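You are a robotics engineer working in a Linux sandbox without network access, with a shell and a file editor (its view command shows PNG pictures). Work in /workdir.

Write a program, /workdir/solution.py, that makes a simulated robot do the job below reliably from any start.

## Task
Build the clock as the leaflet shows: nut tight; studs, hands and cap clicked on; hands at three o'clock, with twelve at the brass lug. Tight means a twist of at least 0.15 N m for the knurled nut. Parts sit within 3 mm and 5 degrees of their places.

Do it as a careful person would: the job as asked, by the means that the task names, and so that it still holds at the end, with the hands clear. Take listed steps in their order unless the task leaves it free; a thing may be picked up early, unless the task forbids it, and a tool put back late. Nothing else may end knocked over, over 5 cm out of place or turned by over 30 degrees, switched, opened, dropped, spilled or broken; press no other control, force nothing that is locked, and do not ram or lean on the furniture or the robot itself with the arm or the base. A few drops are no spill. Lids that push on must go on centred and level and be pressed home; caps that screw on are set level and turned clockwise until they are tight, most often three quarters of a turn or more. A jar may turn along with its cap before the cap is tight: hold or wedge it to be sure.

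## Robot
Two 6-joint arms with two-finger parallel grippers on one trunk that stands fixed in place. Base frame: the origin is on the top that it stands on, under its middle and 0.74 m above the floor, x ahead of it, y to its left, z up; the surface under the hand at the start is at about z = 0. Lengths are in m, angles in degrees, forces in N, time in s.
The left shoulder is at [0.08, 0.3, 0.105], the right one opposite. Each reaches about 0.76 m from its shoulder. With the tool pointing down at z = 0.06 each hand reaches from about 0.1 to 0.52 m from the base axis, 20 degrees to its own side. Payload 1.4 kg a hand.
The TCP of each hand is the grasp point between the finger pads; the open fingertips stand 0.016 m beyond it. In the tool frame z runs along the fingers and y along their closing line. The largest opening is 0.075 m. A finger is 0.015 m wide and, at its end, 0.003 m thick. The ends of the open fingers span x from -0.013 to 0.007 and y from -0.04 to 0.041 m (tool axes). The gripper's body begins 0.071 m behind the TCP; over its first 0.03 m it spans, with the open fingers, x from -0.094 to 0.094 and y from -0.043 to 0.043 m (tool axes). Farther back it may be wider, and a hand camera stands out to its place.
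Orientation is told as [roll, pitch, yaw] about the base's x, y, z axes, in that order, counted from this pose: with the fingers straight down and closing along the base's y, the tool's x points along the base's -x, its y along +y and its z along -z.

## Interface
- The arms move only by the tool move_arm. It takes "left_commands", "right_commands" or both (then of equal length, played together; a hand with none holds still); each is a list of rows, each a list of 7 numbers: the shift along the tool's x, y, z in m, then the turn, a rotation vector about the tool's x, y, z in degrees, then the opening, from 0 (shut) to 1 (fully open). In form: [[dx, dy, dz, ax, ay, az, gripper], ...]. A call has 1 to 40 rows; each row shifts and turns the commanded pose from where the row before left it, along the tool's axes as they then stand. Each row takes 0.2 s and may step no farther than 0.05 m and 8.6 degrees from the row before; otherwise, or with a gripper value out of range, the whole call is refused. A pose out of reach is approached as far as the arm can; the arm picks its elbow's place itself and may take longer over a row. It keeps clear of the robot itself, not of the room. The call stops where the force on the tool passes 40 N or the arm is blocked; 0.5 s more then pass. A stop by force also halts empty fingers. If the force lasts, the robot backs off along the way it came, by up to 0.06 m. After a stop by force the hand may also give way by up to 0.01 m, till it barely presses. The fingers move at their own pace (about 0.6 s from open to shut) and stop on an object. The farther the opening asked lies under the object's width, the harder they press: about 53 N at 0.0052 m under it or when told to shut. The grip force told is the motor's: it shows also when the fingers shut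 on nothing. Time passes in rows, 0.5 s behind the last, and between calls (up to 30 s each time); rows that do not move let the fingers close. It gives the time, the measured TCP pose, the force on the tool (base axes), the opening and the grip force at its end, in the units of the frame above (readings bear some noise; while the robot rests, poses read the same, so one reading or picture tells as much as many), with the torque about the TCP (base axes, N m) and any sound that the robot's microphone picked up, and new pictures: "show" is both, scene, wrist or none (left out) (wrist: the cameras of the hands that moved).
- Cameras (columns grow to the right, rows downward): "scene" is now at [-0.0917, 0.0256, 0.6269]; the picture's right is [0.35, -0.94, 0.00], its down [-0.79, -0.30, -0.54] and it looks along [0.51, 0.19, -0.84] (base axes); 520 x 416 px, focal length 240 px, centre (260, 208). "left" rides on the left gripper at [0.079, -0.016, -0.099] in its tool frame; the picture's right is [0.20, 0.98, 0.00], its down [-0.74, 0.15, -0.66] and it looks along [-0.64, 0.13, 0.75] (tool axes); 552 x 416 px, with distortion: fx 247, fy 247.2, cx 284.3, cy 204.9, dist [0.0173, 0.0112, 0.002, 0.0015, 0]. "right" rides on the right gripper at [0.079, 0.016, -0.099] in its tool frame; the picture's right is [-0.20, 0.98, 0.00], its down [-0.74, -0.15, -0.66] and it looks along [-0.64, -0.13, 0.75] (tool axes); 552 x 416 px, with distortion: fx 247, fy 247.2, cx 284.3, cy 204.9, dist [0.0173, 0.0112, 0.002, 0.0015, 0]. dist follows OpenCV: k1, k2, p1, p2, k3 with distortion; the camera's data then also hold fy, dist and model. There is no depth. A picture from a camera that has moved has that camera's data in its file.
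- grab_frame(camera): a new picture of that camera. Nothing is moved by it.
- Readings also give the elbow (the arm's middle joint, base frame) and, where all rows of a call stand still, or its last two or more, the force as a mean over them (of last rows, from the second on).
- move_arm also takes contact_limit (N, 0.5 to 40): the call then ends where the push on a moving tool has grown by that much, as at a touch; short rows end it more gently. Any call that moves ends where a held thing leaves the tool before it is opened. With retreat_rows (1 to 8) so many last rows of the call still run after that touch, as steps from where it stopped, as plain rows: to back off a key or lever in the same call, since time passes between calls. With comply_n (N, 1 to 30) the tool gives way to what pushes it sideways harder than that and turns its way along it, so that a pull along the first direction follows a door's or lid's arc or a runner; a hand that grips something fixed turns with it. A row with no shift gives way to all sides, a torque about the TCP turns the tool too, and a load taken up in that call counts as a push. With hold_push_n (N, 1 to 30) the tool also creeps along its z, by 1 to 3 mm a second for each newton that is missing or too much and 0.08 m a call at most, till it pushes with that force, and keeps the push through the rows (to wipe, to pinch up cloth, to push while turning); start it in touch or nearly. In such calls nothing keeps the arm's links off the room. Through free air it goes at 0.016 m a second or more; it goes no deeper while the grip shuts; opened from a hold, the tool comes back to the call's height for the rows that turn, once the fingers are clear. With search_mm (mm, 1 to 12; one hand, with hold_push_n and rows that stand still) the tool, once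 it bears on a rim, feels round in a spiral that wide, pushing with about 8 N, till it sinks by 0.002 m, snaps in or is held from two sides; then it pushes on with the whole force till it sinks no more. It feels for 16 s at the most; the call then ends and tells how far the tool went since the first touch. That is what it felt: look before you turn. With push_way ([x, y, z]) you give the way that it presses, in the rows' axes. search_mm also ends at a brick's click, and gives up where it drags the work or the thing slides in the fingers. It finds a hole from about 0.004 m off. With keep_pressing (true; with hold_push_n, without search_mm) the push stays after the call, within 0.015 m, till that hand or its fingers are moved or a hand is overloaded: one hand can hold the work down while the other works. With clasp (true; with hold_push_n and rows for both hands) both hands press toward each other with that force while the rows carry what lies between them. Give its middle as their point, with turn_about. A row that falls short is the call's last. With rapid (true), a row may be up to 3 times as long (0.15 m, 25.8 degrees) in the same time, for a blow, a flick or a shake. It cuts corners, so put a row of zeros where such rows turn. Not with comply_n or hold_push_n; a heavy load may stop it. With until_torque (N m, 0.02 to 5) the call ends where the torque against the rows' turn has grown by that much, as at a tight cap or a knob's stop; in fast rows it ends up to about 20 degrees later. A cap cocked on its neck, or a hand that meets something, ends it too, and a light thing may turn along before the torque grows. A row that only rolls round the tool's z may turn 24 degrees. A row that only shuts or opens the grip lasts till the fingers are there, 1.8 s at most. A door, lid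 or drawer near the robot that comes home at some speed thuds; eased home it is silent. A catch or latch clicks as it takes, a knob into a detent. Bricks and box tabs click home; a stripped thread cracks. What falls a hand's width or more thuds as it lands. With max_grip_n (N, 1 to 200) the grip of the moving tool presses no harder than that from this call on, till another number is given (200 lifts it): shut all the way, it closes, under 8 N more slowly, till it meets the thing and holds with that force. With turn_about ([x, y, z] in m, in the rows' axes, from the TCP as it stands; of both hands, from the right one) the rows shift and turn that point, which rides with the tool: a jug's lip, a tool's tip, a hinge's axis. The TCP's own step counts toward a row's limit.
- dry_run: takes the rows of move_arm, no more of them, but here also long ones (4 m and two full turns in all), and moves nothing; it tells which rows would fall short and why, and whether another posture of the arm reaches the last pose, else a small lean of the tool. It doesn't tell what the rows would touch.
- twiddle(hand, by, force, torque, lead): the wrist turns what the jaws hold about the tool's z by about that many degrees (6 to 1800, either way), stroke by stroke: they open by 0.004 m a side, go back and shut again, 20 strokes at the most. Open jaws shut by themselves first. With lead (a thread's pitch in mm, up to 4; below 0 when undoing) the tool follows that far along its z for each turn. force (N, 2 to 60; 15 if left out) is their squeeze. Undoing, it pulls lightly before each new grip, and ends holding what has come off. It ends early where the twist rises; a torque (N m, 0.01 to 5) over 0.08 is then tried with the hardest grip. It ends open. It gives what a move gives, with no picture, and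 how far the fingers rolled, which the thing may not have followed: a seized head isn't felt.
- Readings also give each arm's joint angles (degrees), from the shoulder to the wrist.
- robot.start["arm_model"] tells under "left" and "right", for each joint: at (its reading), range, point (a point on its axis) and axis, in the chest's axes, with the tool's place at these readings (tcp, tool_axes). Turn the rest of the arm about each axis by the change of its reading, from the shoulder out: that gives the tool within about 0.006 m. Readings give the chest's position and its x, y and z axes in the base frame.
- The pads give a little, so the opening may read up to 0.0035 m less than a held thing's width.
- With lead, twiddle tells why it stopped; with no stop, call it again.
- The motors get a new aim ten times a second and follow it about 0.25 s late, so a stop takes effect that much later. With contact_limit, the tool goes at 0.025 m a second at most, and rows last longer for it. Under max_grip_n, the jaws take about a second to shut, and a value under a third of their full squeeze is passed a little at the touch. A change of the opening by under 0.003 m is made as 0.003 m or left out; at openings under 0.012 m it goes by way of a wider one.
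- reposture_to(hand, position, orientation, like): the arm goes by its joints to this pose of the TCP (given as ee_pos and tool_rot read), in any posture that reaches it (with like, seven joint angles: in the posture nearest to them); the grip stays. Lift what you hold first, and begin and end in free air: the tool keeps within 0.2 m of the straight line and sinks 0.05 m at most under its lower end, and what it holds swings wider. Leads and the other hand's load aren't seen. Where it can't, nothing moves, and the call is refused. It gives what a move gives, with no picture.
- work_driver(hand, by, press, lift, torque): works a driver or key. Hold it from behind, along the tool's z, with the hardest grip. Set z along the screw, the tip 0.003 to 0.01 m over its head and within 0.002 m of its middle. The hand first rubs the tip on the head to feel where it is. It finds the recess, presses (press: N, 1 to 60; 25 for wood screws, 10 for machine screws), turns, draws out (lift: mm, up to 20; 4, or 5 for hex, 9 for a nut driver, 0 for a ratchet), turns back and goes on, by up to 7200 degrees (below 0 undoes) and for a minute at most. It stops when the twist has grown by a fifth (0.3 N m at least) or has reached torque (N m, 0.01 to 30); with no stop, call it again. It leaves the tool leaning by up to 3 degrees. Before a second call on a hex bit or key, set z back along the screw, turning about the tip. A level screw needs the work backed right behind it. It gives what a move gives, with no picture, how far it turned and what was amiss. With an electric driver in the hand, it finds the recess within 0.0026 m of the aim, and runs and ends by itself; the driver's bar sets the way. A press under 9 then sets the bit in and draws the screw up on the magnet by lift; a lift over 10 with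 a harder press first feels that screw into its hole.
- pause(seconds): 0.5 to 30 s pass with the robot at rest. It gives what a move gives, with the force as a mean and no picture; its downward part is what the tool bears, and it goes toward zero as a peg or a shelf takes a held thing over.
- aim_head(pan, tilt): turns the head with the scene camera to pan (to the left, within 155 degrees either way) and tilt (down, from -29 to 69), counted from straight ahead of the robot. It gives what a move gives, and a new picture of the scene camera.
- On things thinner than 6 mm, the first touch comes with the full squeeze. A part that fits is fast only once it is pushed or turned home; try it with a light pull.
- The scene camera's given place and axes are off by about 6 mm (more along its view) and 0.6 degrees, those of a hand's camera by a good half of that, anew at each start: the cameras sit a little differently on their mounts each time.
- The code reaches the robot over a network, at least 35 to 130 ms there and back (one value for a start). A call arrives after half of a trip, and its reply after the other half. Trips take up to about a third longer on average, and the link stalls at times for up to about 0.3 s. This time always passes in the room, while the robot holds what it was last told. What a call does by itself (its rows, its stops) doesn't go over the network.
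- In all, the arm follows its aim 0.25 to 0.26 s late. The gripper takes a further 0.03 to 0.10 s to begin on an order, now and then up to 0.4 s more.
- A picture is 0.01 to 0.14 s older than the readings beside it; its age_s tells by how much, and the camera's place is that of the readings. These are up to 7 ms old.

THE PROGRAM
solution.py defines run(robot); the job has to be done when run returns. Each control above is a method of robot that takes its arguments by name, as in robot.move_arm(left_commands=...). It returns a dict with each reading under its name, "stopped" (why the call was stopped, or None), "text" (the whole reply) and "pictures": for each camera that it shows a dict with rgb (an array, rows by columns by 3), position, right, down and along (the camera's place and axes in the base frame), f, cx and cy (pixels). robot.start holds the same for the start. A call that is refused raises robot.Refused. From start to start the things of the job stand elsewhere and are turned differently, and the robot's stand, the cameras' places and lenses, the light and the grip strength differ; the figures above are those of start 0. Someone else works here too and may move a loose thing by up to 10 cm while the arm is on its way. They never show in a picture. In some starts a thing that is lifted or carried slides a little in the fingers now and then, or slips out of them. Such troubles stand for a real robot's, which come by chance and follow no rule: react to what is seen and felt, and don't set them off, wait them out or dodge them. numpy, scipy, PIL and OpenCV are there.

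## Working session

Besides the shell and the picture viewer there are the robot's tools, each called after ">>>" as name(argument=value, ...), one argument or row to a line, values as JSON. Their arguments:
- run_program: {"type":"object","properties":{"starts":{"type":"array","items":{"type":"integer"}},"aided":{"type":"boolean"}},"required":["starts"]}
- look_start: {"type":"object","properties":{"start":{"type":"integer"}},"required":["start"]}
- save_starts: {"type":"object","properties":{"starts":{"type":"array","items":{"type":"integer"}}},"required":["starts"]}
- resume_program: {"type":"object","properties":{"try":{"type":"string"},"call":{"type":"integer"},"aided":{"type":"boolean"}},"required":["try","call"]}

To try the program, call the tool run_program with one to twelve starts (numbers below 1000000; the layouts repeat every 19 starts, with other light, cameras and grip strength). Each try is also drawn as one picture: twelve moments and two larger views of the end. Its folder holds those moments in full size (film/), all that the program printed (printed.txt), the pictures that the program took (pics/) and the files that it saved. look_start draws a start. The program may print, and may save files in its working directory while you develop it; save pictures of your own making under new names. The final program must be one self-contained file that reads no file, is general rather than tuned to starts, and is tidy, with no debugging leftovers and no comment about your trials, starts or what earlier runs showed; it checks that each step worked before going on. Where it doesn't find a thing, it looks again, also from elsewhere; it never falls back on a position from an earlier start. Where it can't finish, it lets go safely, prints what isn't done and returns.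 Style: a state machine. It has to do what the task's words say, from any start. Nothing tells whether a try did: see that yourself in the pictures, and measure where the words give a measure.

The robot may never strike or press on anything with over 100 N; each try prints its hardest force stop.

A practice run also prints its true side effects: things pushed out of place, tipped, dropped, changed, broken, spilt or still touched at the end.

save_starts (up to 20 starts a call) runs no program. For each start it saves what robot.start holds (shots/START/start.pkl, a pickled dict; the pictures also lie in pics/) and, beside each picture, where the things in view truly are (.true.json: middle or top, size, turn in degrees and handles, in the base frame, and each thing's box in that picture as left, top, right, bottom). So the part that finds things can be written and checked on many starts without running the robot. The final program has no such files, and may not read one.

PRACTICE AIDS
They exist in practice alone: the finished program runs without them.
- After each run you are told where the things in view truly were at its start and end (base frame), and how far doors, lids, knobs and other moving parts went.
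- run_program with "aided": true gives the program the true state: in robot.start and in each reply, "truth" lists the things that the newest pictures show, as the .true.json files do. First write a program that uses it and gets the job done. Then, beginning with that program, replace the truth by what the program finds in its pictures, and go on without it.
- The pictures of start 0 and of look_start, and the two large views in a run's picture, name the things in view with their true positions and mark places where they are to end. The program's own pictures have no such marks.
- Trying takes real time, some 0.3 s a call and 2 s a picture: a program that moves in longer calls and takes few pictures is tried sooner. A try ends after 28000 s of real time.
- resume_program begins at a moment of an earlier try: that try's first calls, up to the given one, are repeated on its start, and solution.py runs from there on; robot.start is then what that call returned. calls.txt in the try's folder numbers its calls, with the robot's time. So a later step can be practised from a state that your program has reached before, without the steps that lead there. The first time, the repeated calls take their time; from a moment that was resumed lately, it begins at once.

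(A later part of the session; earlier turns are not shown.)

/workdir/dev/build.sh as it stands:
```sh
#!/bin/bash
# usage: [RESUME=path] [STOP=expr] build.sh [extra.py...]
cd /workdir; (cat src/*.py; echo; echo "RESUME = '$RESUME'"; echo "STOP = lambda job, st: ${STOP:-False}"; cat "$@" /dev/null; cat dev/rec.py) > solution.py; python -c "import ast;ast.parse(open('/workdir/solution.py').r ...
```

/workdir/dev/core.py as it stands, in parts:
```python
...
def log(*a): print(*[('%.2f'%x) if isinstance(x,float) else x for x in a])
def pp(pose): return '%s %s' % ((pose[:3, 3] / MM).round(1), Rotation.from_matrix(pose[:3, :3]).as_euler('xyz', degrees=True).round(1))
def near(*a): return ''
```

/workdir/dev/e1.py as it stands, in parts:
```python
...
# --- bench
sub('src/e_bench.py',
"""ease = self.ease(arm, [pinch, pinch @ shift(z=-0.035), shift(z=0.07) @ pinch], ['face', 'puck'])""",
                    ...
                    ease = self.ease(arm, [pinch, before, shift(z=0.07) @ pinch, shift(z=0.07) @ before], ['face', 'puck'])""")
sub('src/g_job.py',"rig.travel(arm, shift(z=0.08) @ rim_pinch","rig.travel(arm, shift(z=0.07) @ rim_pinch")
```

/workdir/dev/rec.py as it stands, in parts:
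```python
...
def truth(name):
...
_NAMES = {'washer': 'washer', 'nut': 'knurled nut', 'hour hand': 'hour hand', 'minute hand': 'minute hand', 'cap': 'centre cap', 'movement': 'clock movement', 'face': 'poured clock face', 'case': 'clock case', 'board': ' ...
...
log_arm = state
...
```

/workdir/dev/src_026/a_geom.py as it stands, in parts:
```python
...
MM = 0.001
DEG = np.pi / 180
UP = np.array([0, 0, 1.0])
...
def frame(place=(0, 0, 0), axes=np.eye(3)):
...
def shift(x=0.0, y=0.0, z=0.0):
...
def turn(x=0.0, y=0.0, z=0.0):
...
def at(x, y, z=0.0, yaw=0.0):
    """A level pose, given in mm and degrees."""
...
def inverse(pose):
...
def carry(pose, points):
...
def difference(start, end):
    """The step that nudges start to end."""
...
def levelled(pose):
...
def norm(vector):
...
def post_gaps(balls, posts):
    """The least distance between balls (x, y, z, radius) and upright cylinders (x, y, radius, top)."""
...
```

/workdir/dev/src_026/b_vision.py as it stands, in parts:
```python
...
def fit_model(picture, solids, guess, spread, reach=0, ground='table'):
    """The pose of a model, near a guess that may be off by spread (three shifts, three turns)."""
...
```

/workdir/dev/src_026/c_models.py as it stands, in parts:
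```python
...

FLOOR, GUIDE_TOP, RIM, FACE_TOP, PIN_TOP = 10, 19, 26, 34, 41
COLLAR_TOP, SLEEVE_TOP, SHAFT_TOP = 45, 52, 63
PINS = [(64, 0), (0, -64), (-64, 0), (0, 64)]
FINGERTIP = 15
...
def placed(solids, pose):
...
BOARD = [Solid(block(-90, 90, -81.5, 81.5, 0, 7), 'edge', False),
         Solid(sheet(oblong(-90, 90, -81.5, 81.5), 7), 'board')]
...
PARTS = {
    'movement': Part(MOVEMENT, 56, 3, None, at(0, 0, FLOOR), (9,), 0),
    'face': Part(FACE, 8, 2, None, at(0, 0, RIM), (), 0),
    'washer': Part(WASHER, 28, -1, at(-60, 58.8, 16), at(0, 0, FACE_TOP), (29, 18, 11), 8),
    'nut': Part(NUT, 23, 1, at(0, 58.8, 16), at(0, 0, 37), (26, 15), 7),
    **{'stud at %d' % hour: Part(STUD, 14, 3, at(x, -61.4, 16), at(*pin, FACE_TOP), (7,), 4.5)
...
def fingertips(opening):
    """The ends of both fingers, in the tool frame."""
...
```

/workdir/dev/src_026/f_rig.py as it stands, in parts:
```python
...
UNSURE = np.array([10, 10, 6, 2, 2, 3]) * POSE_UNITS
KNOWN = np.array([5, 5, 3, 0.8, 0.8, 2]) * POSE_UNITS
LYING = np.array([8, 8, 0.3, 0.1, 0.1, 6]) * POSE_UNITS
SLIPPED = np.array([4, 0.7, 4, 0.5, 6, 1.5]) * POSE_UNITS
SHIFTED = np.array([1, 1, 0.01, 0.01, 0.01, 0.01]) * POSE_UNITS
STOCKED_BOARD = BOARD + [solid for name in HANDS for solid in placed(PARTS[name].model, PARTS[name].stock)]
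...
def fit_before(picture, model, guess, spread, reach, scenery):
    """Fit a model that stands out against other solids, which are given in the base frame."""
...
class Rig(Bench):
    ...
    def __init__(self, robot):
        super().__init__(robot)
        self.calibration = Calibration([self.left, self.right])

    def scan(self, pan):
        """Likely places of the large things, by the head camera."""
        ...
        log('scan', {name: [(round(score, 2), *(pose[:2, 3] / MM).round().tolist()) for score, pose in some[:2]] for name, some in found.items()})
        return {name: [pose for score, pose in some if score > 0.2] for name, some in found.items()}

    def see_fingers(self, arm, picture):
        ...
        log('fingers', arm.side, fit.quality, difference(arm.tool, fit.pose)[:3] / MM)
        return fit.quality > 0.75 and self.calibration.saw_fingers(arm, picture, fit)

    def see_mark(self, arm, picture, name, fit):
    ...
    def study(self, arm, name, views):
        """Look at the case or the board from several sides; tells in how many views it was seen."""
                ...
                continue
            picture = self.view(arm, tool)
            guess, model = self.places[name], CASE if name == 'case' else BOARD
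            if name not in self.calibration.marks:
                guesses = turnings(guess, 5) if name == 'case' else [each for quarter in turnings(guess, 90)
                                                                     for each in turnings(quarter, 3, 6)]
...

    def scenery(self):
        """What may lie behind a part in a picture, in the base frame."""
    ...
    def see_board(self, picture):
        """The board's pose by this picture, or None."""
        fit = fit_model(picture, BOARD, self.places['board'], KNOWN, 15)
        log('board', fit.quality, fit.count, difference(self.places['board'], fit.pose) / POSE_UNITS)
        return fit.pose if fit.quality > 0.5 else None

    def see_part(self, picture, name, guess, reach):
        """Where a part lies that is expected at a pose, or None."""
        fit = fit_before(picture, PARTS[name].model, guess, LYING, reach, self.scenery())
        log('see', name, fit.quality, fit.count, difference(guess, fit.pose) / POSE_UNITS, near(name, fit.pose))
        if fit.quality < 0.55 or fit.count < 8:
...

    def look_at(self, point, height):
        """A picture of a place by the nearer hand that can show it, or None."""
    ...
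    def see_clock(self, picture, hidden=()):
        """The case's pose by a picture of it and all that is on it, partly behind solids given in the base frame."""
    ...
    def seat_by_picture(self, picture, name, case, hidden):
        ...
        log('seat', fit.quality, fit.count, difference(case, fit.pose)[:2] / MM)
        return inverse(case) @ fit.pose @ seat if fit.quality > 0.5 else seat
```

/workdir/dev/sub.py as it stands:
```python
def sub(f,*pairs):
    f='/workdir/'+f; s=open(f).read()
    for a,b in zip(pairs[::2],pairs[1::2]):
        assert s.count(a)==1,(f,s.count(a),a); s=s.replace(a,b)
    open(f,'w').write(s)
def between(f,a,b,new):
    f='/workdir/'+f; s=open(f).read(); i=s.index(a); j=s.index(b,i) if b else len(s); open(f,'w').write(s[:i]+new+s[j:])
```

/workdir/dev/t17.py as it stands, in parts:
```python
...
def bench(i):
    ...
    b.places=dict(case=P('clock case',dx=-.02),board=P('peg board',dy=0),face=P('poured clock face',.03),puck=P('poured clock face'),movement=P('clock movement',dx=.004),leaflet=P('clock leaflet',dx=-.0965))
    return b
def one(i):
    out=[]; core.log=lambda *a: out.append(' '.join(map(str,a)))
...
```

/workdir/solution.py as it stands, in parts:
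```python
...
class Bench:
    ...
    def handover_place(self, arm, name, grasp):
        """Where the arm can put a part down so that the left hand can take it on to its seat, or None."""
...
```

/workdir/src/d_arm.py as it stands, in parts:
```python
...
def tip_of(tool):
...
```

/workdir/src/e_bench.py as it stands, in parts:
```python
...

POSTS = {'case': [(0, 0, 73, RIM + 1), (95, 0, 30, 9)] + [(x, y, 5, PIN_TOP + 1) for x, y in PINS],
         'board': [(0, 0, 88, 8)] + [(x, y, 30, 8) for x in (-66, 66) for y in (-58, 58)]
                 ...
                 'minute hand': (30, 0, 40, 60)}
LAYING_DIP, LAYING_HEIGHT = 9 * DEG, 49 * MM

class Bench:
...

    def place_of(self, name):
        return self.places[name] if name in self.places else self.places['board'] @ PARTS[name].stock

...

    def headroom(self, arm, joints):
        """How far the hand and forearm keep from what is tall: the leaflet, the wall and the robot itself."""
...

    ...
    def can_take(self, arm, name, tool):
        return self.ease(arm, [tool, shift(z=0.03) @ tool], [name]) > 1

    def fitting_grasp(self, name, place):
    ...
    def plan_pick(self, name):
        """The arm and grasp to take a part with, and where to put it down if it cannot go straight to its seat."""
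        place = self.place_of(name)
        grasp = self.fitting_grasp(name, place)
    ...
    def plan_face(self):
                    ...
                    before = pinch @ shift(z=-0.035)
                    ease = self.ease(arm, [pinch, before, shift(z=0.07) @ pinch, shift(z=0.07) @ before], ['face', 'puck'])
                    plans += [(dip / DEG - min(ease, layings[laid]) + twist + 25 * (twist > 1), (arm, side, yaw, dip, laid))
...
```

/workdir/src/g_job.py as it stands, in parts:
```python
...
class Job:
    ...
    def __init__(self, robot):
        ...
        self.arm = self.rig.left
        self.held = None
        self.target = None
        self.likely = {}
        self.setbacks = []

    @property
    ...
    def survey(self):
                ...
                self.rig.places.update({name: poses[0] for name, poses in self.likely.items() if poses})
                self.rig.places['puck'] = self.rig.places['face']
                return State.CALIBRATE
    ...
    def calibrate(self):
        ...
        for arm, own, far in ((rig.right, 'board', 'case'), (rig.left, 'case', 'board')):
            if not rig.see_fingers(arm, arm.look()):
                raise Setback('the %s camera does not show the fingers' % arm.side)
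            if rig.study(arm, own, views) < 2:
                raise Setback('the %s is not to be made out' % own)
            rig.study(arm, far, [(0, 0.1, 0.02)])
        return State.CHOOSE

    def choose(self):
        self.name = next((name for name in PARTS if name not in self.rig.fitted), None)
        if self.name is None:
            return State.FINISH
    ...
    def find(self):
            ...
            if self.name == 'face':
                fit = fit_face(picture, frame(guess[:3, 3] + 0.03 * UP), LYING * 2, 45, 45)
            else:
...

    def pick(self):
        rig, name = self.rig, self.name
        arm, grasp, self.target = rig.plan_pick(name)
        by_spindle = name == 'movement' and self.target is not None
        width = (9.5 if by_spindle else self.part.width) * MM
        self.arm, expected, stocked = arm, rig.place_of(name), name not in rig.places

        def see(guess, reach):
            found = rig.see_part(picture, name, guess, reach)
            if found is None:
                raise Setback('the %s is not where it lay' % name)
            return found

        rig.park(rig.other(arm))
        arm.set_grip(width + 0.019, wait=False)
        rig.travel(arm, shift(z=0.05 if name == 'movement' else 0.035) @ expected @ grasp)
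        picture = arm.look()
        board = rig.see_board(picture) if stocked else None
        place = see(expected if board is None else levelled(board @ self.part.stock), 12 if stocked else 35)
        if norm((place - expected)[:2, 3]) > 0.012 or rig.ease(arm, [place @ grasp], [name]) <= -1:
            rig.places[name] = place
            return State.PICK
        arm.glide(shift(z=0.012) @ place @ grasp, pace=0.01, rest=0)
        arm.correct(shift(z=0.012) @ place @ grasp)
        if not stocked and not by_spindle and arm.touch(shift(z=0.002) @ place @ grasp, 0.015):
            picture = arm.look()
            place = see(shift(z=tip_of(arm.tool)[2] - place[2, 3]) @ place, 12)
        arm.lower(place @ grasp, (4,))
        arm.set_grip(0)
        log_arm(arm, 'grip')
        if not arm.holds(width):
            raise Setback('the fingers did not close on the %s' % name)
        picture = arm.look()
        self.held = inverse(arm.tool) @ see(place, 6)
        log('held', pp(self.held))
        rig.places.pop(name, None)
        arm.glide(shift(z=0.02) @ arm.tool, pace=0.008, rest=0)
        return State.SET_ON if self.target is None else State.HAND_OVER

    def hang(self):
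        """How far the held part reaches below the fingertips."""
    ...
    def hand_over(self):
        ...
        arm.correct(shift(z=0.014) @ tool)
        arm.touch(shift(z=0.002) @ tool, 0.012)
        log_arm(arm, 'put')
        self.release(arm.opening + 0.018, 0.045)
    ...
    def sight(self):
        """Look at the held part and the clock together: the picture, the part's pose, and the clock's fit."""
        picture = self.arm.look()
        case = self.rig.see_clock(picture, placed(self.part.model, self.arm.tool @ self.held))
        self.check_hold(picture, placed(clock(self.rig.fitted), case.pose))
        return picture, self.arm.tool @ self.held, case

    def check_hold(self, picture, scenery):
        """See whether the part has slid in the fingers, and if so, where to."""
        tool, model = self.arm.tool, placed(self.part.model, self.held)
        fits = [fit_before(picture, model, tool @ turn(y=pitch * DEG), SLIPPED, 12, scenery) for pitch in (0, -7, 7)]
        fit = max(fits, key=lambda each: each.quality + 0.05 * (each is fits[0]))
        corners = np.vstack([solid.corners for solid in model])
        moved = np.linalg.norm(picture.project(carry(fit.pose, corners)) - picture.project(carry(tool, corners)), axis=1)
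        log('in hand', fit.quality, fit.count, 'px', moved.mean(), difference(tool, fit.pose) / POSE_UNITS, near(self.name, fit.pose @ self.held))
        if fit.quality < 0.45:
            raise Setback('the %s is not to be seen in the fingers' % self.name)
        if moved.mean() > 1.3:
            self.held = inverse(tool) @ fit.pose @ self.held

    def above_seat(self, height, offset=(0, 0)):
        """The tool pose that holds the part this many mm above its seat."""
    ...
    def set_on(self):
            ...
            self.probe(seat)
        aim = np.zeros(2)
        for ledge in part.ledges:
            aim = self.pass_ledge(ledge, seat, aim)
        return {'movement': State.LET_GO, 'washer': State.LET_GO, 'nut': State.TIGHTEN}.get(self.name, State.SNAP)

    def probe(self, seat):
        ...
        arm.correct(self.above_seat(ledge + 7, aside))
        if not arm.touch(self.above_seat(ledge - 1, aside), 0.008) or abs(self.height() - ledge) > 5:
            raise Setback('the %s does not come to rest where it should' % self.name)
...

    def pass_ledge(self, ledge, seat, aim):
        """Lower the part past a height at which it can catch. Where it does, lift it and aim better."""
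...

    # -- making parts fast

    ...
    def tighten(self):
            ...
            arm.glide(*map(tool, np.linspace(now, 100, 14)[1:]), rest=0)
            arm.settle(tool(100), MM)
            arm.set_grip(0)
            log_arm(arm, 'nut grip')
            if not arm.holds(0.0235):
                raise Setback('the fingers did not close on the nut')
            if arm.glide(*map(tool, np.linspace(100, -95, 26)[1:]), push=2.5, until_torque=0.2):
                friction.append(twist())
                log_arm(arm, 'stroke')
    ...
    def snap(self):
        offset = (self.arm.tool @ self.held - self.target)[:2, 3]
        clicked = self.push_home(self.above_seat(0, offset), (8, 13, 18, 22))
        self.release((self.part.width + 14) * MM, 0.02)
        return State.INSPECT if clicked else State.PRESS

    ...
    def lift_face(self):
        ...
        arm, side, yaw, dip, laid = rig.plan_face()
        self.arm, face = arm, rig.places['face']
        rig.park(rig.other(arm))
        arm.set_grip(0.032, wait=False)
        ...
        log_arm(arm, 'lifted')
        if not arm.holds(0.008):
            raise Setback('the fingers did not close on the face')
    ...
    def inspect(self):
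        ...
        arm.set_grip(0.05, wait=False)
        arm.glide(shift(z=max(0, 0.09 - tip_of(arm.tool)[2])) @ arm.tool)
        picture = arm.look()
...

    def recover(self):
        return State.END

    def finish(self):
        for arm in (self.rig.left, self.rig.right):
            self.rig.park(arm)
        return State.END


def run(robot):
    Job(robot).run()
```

```bash
cd /workdir && cat > dev/e2.py <<'E'
from sub import sub, between
# --- models
sub('src/c_models.py',
"FLOOR, GUIDE_TOP, RIM, FACE_TOP, PIN_TOP = 10, 19, 26, 34, 41\n",
"FLOOR, GUIDE_TOP, RIM, FACE_TOP, PIN_TOP = 10, 19, 26, 34, 41\nBOARD_TOP, STAND_TOP = 7, 30\n")
# --- bench
between('src/e_bench.py',"POSTS = {","LAYING_DIP","""POSTS = {**{name: [(0, 0, part.width / 2, 11)] for name, part in PARTS.items()},
         'case': [(0, 0, 73, RIM + 1), (95, 0, 30, 9)] + [(x, y, 5, PIN_TOP + 1) for x, y in PINS],
         'board': [(0, 0, 88, 8)] + [(x, y, 30, 8) for x in (-66, 66) for y in (-58, 58)]
         + [(*part.stock[:2, 3] / MM, 5, 24) for part in PARTS.values() if part.stock is not None],
         'movement': [(-4, 0, 43, 17), (0, 0, 6, 54)], 'face': [(0, 0, 86, 9)], 'washer': [(0, 0, 14, 4)],
         'hour hand': [(x, 0, 8, 7) for x in range(0, 37, 12)], 'minute hand': [(x, 0, 8, 7) for x in range(0, 61, 12)],
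         'stand': [(0, 0, 44, STAND_TOP + 1)], 'leaflet': []}
\"\"\"Upright cylinders (x, y, radius, top) round each thing.\"\"\"
GRIP_ROOM = 16 * MM
""")
between('src/e_bench.py',"    def place_of(","    def headroom(",'''    def things(self):
        return {**self.places, **{name: self.case @ PARTS[name].seat for name in self.fitted}}

    def posts(self, without=()):
        """Upright cylinders (x, y, radius, top) round the things on the table."""
        return np.array([(*carry(pose, (x * MM, y * MM, 0))[:2], radius * MM, pose[2, 3] + top * MM)
                         for name, pose in self.things().items() if name not in without
                         for x, y, radius, top in POSTS[name]]).reshape(-1, 4)

    def ground(self, point):
        """The height of the flat top under a point."""
        if 'face' in self.fitted and norm((point - self.case[:3, 3])[:2]) < 0.085:
            return FACE_TOP * MM
        x, y, _ = carry(inverse(self.places['board']), point)
        return BOARD_TOP * MM if abs(x) < 0.09 and abs(y) < 0.0815 else 0.0

''')
sub('src/e_bench.py',
"""        return self.ease(arm, [tool, shift(z=0.03) @ tool], [name]) > 1
""",'''        """Whether the arm reaches a pose, with room for its open fingers right down to the ground."""
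        fingers = [(finger.corners[:, None] + finger.corners).reshape(-1, 3) / 2
                   for finger in fingertips(PARTS[name].width * MM + GRIP_ROOM)]
        points = carry(tool, np.vstack(fingers))
        points[:, 2] += self.ground(tip_of(tool)) + 5 * MM - points[:, 2].min()
        return (post_gaps(np.c_[points, np.zeros(len(points))], self.posts([name])) > 3 * MM
                and self.ease(arm, [tool, shift(z=0.03) @ tool], [name]) > 1)
''',
"place = self.place_of(name)","place = self.places[name]",
"['face', 'puck']","['face', 'stand']")
# --- rig
sub('src/f_rig.py',
"""            picture = self.view(arm, tool)
            guess, model""","""            picture = self.view(arm, tool)
            self.see_fingers(arm, picture)
            picture.pose = arm.camera_at(picture.joints, arm.errors)
            guess, model""",
"""        return fit.quality > 0.75 and self.calibration.saw_fingers(arm, picture, fit)
""","""        if fit.quality > 0.75 and self.calibration.saw_fingers(arm, picture, fit):
            self.fingers_seen.add(arm.side)
""",
"""        self.calibration = Calibration([self.left, self.right])
""","""        self.calibration = Calibration([self.left, self.right])
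        self.fingers_seen = set()
""",
"""        return {name: [pose for score, pose in some if score > 0.2] for name, some in found.items()}
""","""        return {name: [pose @ at(0, 0, STAND_TOP * (name == 'face')) for score, pose in some if score > 0.2]
                for name, some in found.items()}
""",
"""        fit = fit_model(picture, BOARD, self.places['board'], KNOWN, 15)
""","""        fit = fit_model(picture, BOARD, self.places['board'], UNSURE, 30)
""",
"return fit.pose if fit.quality > 0.5 else None","return fit.pose if fit.quality > 0.75 else None",
"""        fit = fit_before(picture, PARTS[name].model, guess, LYING, reach, self.scenery())
""","""        scenery = placed(self.scenery(), frame((guess - self.places[name])[:3, 3]))
        fit = fit_before(picture, PARTS[name].model, guess, LYING, reach, scenery)
""",
"""        return inverse(case) @ fit.pose @ seat if fit.quality > 0.5 else seat""",
"""        sound = fit.quality > 0.65 and norm(difference(case, fit.pose)[:2]) < MM
        return inverse(case) @ fit.pose @ seat if sound else seat""")
# --- job
f='src/g_job.py'
sub(f,"self.rig.places['puck'] = self.rig.places['face']","self.rig.places['stand'] = self.rig.places['face'] @ at(0, 0, -STAND_TOP)",
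"""            if not rig.see_fingers(arm, arm.look()):
                raise Setback('the %s camera does not show the fingers' % arm.side)
            if rig.study(arm, own, views) < 2:
                raise Setback('the %s is not to be made out' % own)
            rig.study(arm, far, [(0, 0.1, 0.02)])
""","""            if rig.study(arm, own, views) < 2:
                raise Setback('the %s is not to be made out' % own)
            rig.study(arm, far, [(0, 0.1, 0.02)])
            if arm.side not in rig.fingers_seen:
                raise Setback('the %s camera does not show the fingers' % arm.side)
        rig.places.update({name: rig.places['board'] @ part.stock for name, part in PARTS.items()
                           if part.stock is not None})
""",
"frame(guess[:3, 3] + 0.03 * UP), LYING * 2, 45, 45)","frame(guess[:3, 3]), LYING * 2, 45, 45)")
between(f,"    def pick(self):","    def hang(self):",'''    def pick(self):
        rig, name = self.rig, self.name
        arm, grasp, self.target = rig.plan_pick(name)
        by_spindle = name == 'movement' and self.target is not None
        self.arm, self.width = arm, (9.5 if by_spindle else self.part.width) * MM
        place = rig.places[name]
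        ground = rig.ground(place[:3, 3])

        def see(guess, reach):
            found = rig.see_part(picture, name, guess, reach)
            if found is None:
                raise Setback('the %s is not where it lay' % name)
            return found

        rig.park(rig.other(arm))
        arm.set_grip(self.width + GRIP_ROOM + 0.003 * (name == 'movement'), wait=False)
        rig.travel(arm, shift(z=0.05 if name == 'movement' else 0.035) @ place @ grasp)
        picture = arm.look()
        board = rig.see_board(picture) if ground == BOARD_TOP * MM else None
        if board is not None:
            place = levelled(board @ inverse(rig.places['board']) @ place)
        expected, place = place, see(place, 35 if board is None else 14)
        if norm((place - expected)[:2, 3]) > 0.012 or rig.ease(arm, [place @ grasp], [name]) <= -1:
            rig.places[name] = frame((place - expected)[:3, 3]) @ frame(rig.places[name][:3, 3], place[:3, :3])
            return State.PICK
        arm.glide(shift(z=0.012) @ place @ grasp, pace=0.01, rest=0)
        arm.correct(shift(z=0.012) @ place @ grasp)
        ground += (place - rig.places[name])[2, 3]
        low = shift(z=ground + 0.004 - arm.lowest(place @ grasp)) @ place @ grasp
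        if not by_spindle and arm.touch(low, 0.017):
            picture = arm.look()
            log('  ground off', (arm.lowest(arm.tool) - ground) / MM)
            place = see(shift(z=arm.lowest(arm.tool) - ground + 0.5 * MM) @ place, 16)
        arm.lower(place @ grasp, (4,))
        arm.set_grip(0)
        log_arm(arm, 'grip')
        if not arm.holds(self.width):
            raise Setback('the fingers did not close on the %s' % name)
        picture = arm.look()
        self.held = inverse(arm.tool) @ see(place, 6)
        log('held', pp(self.held))
        self.whereabouts = rig.places.pop(name)[:3, 3]
        arm.glide(shift(z=0.02) @ arm.tool, pace=0.008, rest=0)
        return State.SET_ON if self.target is None else State.HAND_OVER

    def check_grip(self):
        if not self.arm.holds(self.width):
            raise Setback('the %s has slipped out of the fingers' % self.name)

''')
sub(f,"""        arm.touch(shift(z=0.002) @ tool, 0.012)
""","""        self.check_grip()
        arm.touch(shift(z=0.002) @ tool, 0.015)
""",
"""        picture = self.arm.look()
        case = self.rig.see_clock(picture, placed(self.part.model, self.arm.tool @ self.held))
""","""        self.check_grip()
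        picture = self.arm.look()
        case = self.rig.see_clock(picture, placed(self.part.model, self.arm.tool @ self.held))
""",
"""        self.held = None
        self.target = None
""","""        self.held = None
        self.width = None
        self.whereabouts = None
        self.target = None
""")
between(f,"    def check_hold(","    def above_seat(",'''    def check_hold(self, picture, scenery):
        """See whether the part has slid in the fingers, and if so, where to."""
        tool, model = self.arm.tool, placed(self.part.model, self.held)
        steady = fit_before(picture, model, tool, 0.2 * SLIPPED / SLIPPED * POSE_UNITS, 0, scenery)
        fits = [fit_before(picture, model, tool @ turn(y=pitch * DEG), SLIPPED, 12, scenery) for pitch in (0, -7, 7)]
        fit = max(fits, key=lambda each: each.quality + 0.05 * (each is fits[0]))
        log('in hand', steady.quality, fit.quality, fit.count, difference(tool, fit.pose) / POSE_UNITS, near(self.name, fit.pose @ self.held))
        if fit.quality > max(0.65, steady.quality + 0.15):
            log('  SLID')
            self.held = inverse(tool) @ fit.pose @ self.held

''')
sub(f,"""        aim = np.zeros(2)
        for ledge in part.ledges:
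            aim = self.pass_ledge(ledge, seat, aim)
""","""        self.thread_on(seat)
""",
"if not arm.touch(self.above_seat(ledge - 1, aside), 0.008)","if not arm.touch(self.above_seat(ledge - 1, aside), 0.009)")
between(f,"    def pass_ledge(","    # -- making parts fast",'''    def thread_on(self, seat):
        """Lower the part past its ledges. Where it catches, aim better, and at where the way in is likeliest now."""
        ledges, aim, gain = list(self.part.ledges), np.zeros(2), 0.7
        spots = spiral(0.3 * MM, 400)
        odds = (1 + (np.linalg.norm(spots, axis=1) / (0.9 * MM)) ** 2) ** -2
        for _ in range(45):
            spot = spots[odds.argmax()]
            while self.passes(ledges[0], aim + spot):
                del ledges[0]
                if not ledges:
                    return
            miss = (self.arm.tool @ self.held - self.target)[:2, 3] - spot
            seen = self.sight()[2].pose @ seat
            caught = (self.arm.tool @ self.held - seen)[:2, 3]
            log('  caught', caught / MM, 'spot', spot / MM, 'miss', miss / MM, 'aim', aim / MM)
            for place, share in ((caught, 0.75), (spot, 0.2)):
                odds *= 1 - share * np.exp(-0.5 * (np.linalg.norm(spots - place, axis=1) / (0.45 * MM)) ** 2)
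            seen[2, 3] = self.target[2, 3]
            self.aim_at(seen, 0.5)
            aim, gain = np.clip(aim - gain * miss, -5 * MM, 5 * MM), 0.45
        raise Setback('the %s does not go on' % self.name)

    def passes(self, ledge, offset):
        """Come down gently on a ledge from above; tells whether the part has gone past it."""
        self.arm.glide(self.above_seat(ledge + 7, offset), pace=0.01, rest=0)
        for depth in (5, 8):
            self.arm.glide(self.above_seat(ledge - depth, offset), pace=0.003, rest=0)
            log('  peck', ledge, 'h', self.height() - ledge, 'at', (self.arm.tool @ self.held - self.target)[:2, 3] / MM, self.arm.reply['left_force'])
            if self.height() < ledge - min(3.0, 0.4 * ledge):
                return True
            if self.height() > ledge - 0.8:
                break
        return False

''')
sub(f,"""            arm.settle(tool(100), MM)
            arm.set_grip(0)
            log_arm(arm, 'nut grip')
            if not arm.holds(0.0235):
                raise Setback('the fingers did not close on the nut')
""","""            arm.settle(tool(100), MM)
            arm.set_grip(0)
            log_arm(arm, 'nut grip')
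            if not arm.holds(0.023):
                axis[2] += MM
                continue
""",
"""        offset = (self.arm.tool @ self.held - self.target)[:2, 3]
        clicked = self.push_home(self.above_seat(0, offset), (8, 13, 18, 22))
""","""        offset = (self.arm.tool @ self.held - self.target)[:2, 3]
        tool, self.held = self.above_seat(0, offset), None
        clicked = self.push_home(tool, (8, 13, 18, 22))
""",
"arm.glide(shift(z=max(0, 0.09 - tip_of(arm.tool)[2])) @ arm.tool)","arm.rise(0.09 - tip_of(arm.tool)[2])")
E
cd dev && python e2.py && sed -i "s/puck=P/stand=P/" t17.py && python - <<'E'
from sub import *
sub('dev/t17.py',"    return b\n","    b.places.update({n:b.places['board']@p.stock for n,p in PARTS.items() if p.stock is not None})\n    return b\n")
E
time python t17.py 2>&1 | grep -v "face plans" | cut -c1-220
```

```text
0  move:r>[330.   0.] wash:l nut:l stud:l stud:l stud:l stud:r> hour:l minu:r> cap:r> 9s
1  move:r>[190. 120.] wash:l nut:l stud:l stud:l stud:l stud:l hour:l minu:r> cap:r> 11s
2  move:r>[150. 130.] wash:l nut:l stud:l stud:l stud:l stud:l hour:l minu:r> cap:l 11s
3  move:l>20[240. -65.] wash:r> nut:r> stud:l stud:r> stud:r> stud:r> hour:r> minu:r> cap:r> 15s
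4  move:r>[150. 130.] wash:l nut:l stud:l stud:l stud:l stud:l hour:l minu:r> cap:l 10s
5  move:r>10[150. 130.] wash:l nut:l stud:l stud:l stud:l stud:l hour:l minu:r> cap:l 11s
6  move:r>[190. 120.] wash:l nut:l stud:l stud:l stud:l stud:r> hour:l minu:r> cap:r> 12s
7  move:r>[145. 100.] wash:r> nut:r> stud:l stud:l stud:r> stud:r> hour:r> minu:r>10 cap:r> 13s
8  move:r>[140. 130.] wash:l nut:r> stud:l stud:l stud:l stud:r> hour:l minu:r> cap:r> 10s
9  move:r>[190. 120.] wash:l nut:r> stud:l stud:l stud:l stud:l hour:l minu:r> cap:r> 10s
10  move:r>[250. -30.] wash:r> nut:r> stud:l stud:r> stud:r> stud:r> hour:r> minu:r> cap:r> 12s
11  move:r>20[190. 120.] wash:l nut:l stud:l stud:l stud:l stud:r> hour:l minu:r> cap:r> 11s
12  move:l>[325.   0.] wash:l nut:l stud:l stud:l stud:l stud:l hour:l minu:r> cap:l 10s
13  move:r>[190. 120.] wash:l nut:l stud:l stud:l stud:l stud:l hour:l minu:r> cap:r> 10s
14  move:r>20[190. 120.] wash:l nut:l stud:l stud:l stud:l stud:l hour:l minu:r> cap:r> 11s
15  move:r>[140. 130.] wash:l nut:l stud:l stud:l stud:l stud:l hour:l minu:r> cap:r> 8s
16  move:r>[190. 120.] wash:l nut:l stud:l stud:l stud:r> stud:r> hour:l minu:r> cap:r> 10s
17  move:r>[190. 120.] wash:l nut:r> stud:l stud:l stud:r> stud:r> hour:r> minu:r> cap:r> 9s
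18  move:r>[340.   5.] wash:l nut:l stud:l stud:l stud:l stud:l hour:l minu:r> cap:l 5s
real	0m51.929s
user	1m39.383s
sys	0m0.450s
```

```bash
cd /workdir && cat > dev/e3.py <<'E'
from sub import sub, between
f='src/g_job.py'
sub('src/f_rig.py',"SHIFTED = ","STEADY = 0.2 * POSE_UNITS\nSHIFTED = ")
sub(f,"0.2 * SLIPPED / SLIPPED * POSE_UNITS","STEADY",
"""        if norm((place - expected)[:2, 3]) > 0.012 or rig.ease(arm, [place @ grasp], [name]) <= -1:
""","""        if norm((place - expected)[:2, 3]) > 0.012 or abs(difference(expected, place)[5]) > 10 * DEG:
""")
between(f,"    def recover(self):","    def finish(self):",'''    def recover(self):
        rig, arm = self.rig, self.arm
        log_arm(arm, 'recover')
        if sum(name == self.name for name, _ in self.setbacks) > 3:
            return State.FINISH
        if self.name is None:
            return State.SURVEY
        if self.held is not None and arm.holds(self.width):
            arm.rise(0.045)
            if self.name == 'face':
                return State.LAY_FACE
            self.target = rig.handover_place(arm, self.name, inverse(self.held))
            return State.HAND_OVER
        arm.load = (0.0, np.zeros(3))
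        log_loss(self)
        self.release(arm.opening + 0.012, 0.045)
        if self.name in ('movement', 'face'):
            self.likely = rig.scan(10)
            return State.FIND
        return State.PICK if self.name in rig.places else State.FINISH

''')
sub(f,"        self.arm, face = arm, rig.places['face']\n","        self.arm, self.width, face = arm, 8 * MM, rig.places['face']\n",
"if not arm.holds(0.008):","if not arm.holds(self.width):")
E
cd dev && python e3.py && cat >> rec.py <<'E'
def log_loss(job):
    rig, arm = job.rig, job.arm
    try:
        arm.look(); arm.set_grip(arm.opening + 0.012); arm.rise(0.04); arm.look()
        rig.look_at(tip_of(arm.tool), 0.12); rig.scan(10)
        log('TRUTH', job.name, truth(_NAMES.get(job.name, 'hour stud')))
    except Setback as e: log('again', e)
E
cd /workdir && dev/build.sh && grep -n "def release" -A6 solution.py
```

```text
1370:    def release(self, width, rise=0.035):
1371-        self.arm.glide(self.arm.tool, rest=0)
1372-        self.arm.set_grip(width)
1373-        self.held = None
1374-        self.arm.rise(rise)
1375-
1376-    def hand_over(self):
```

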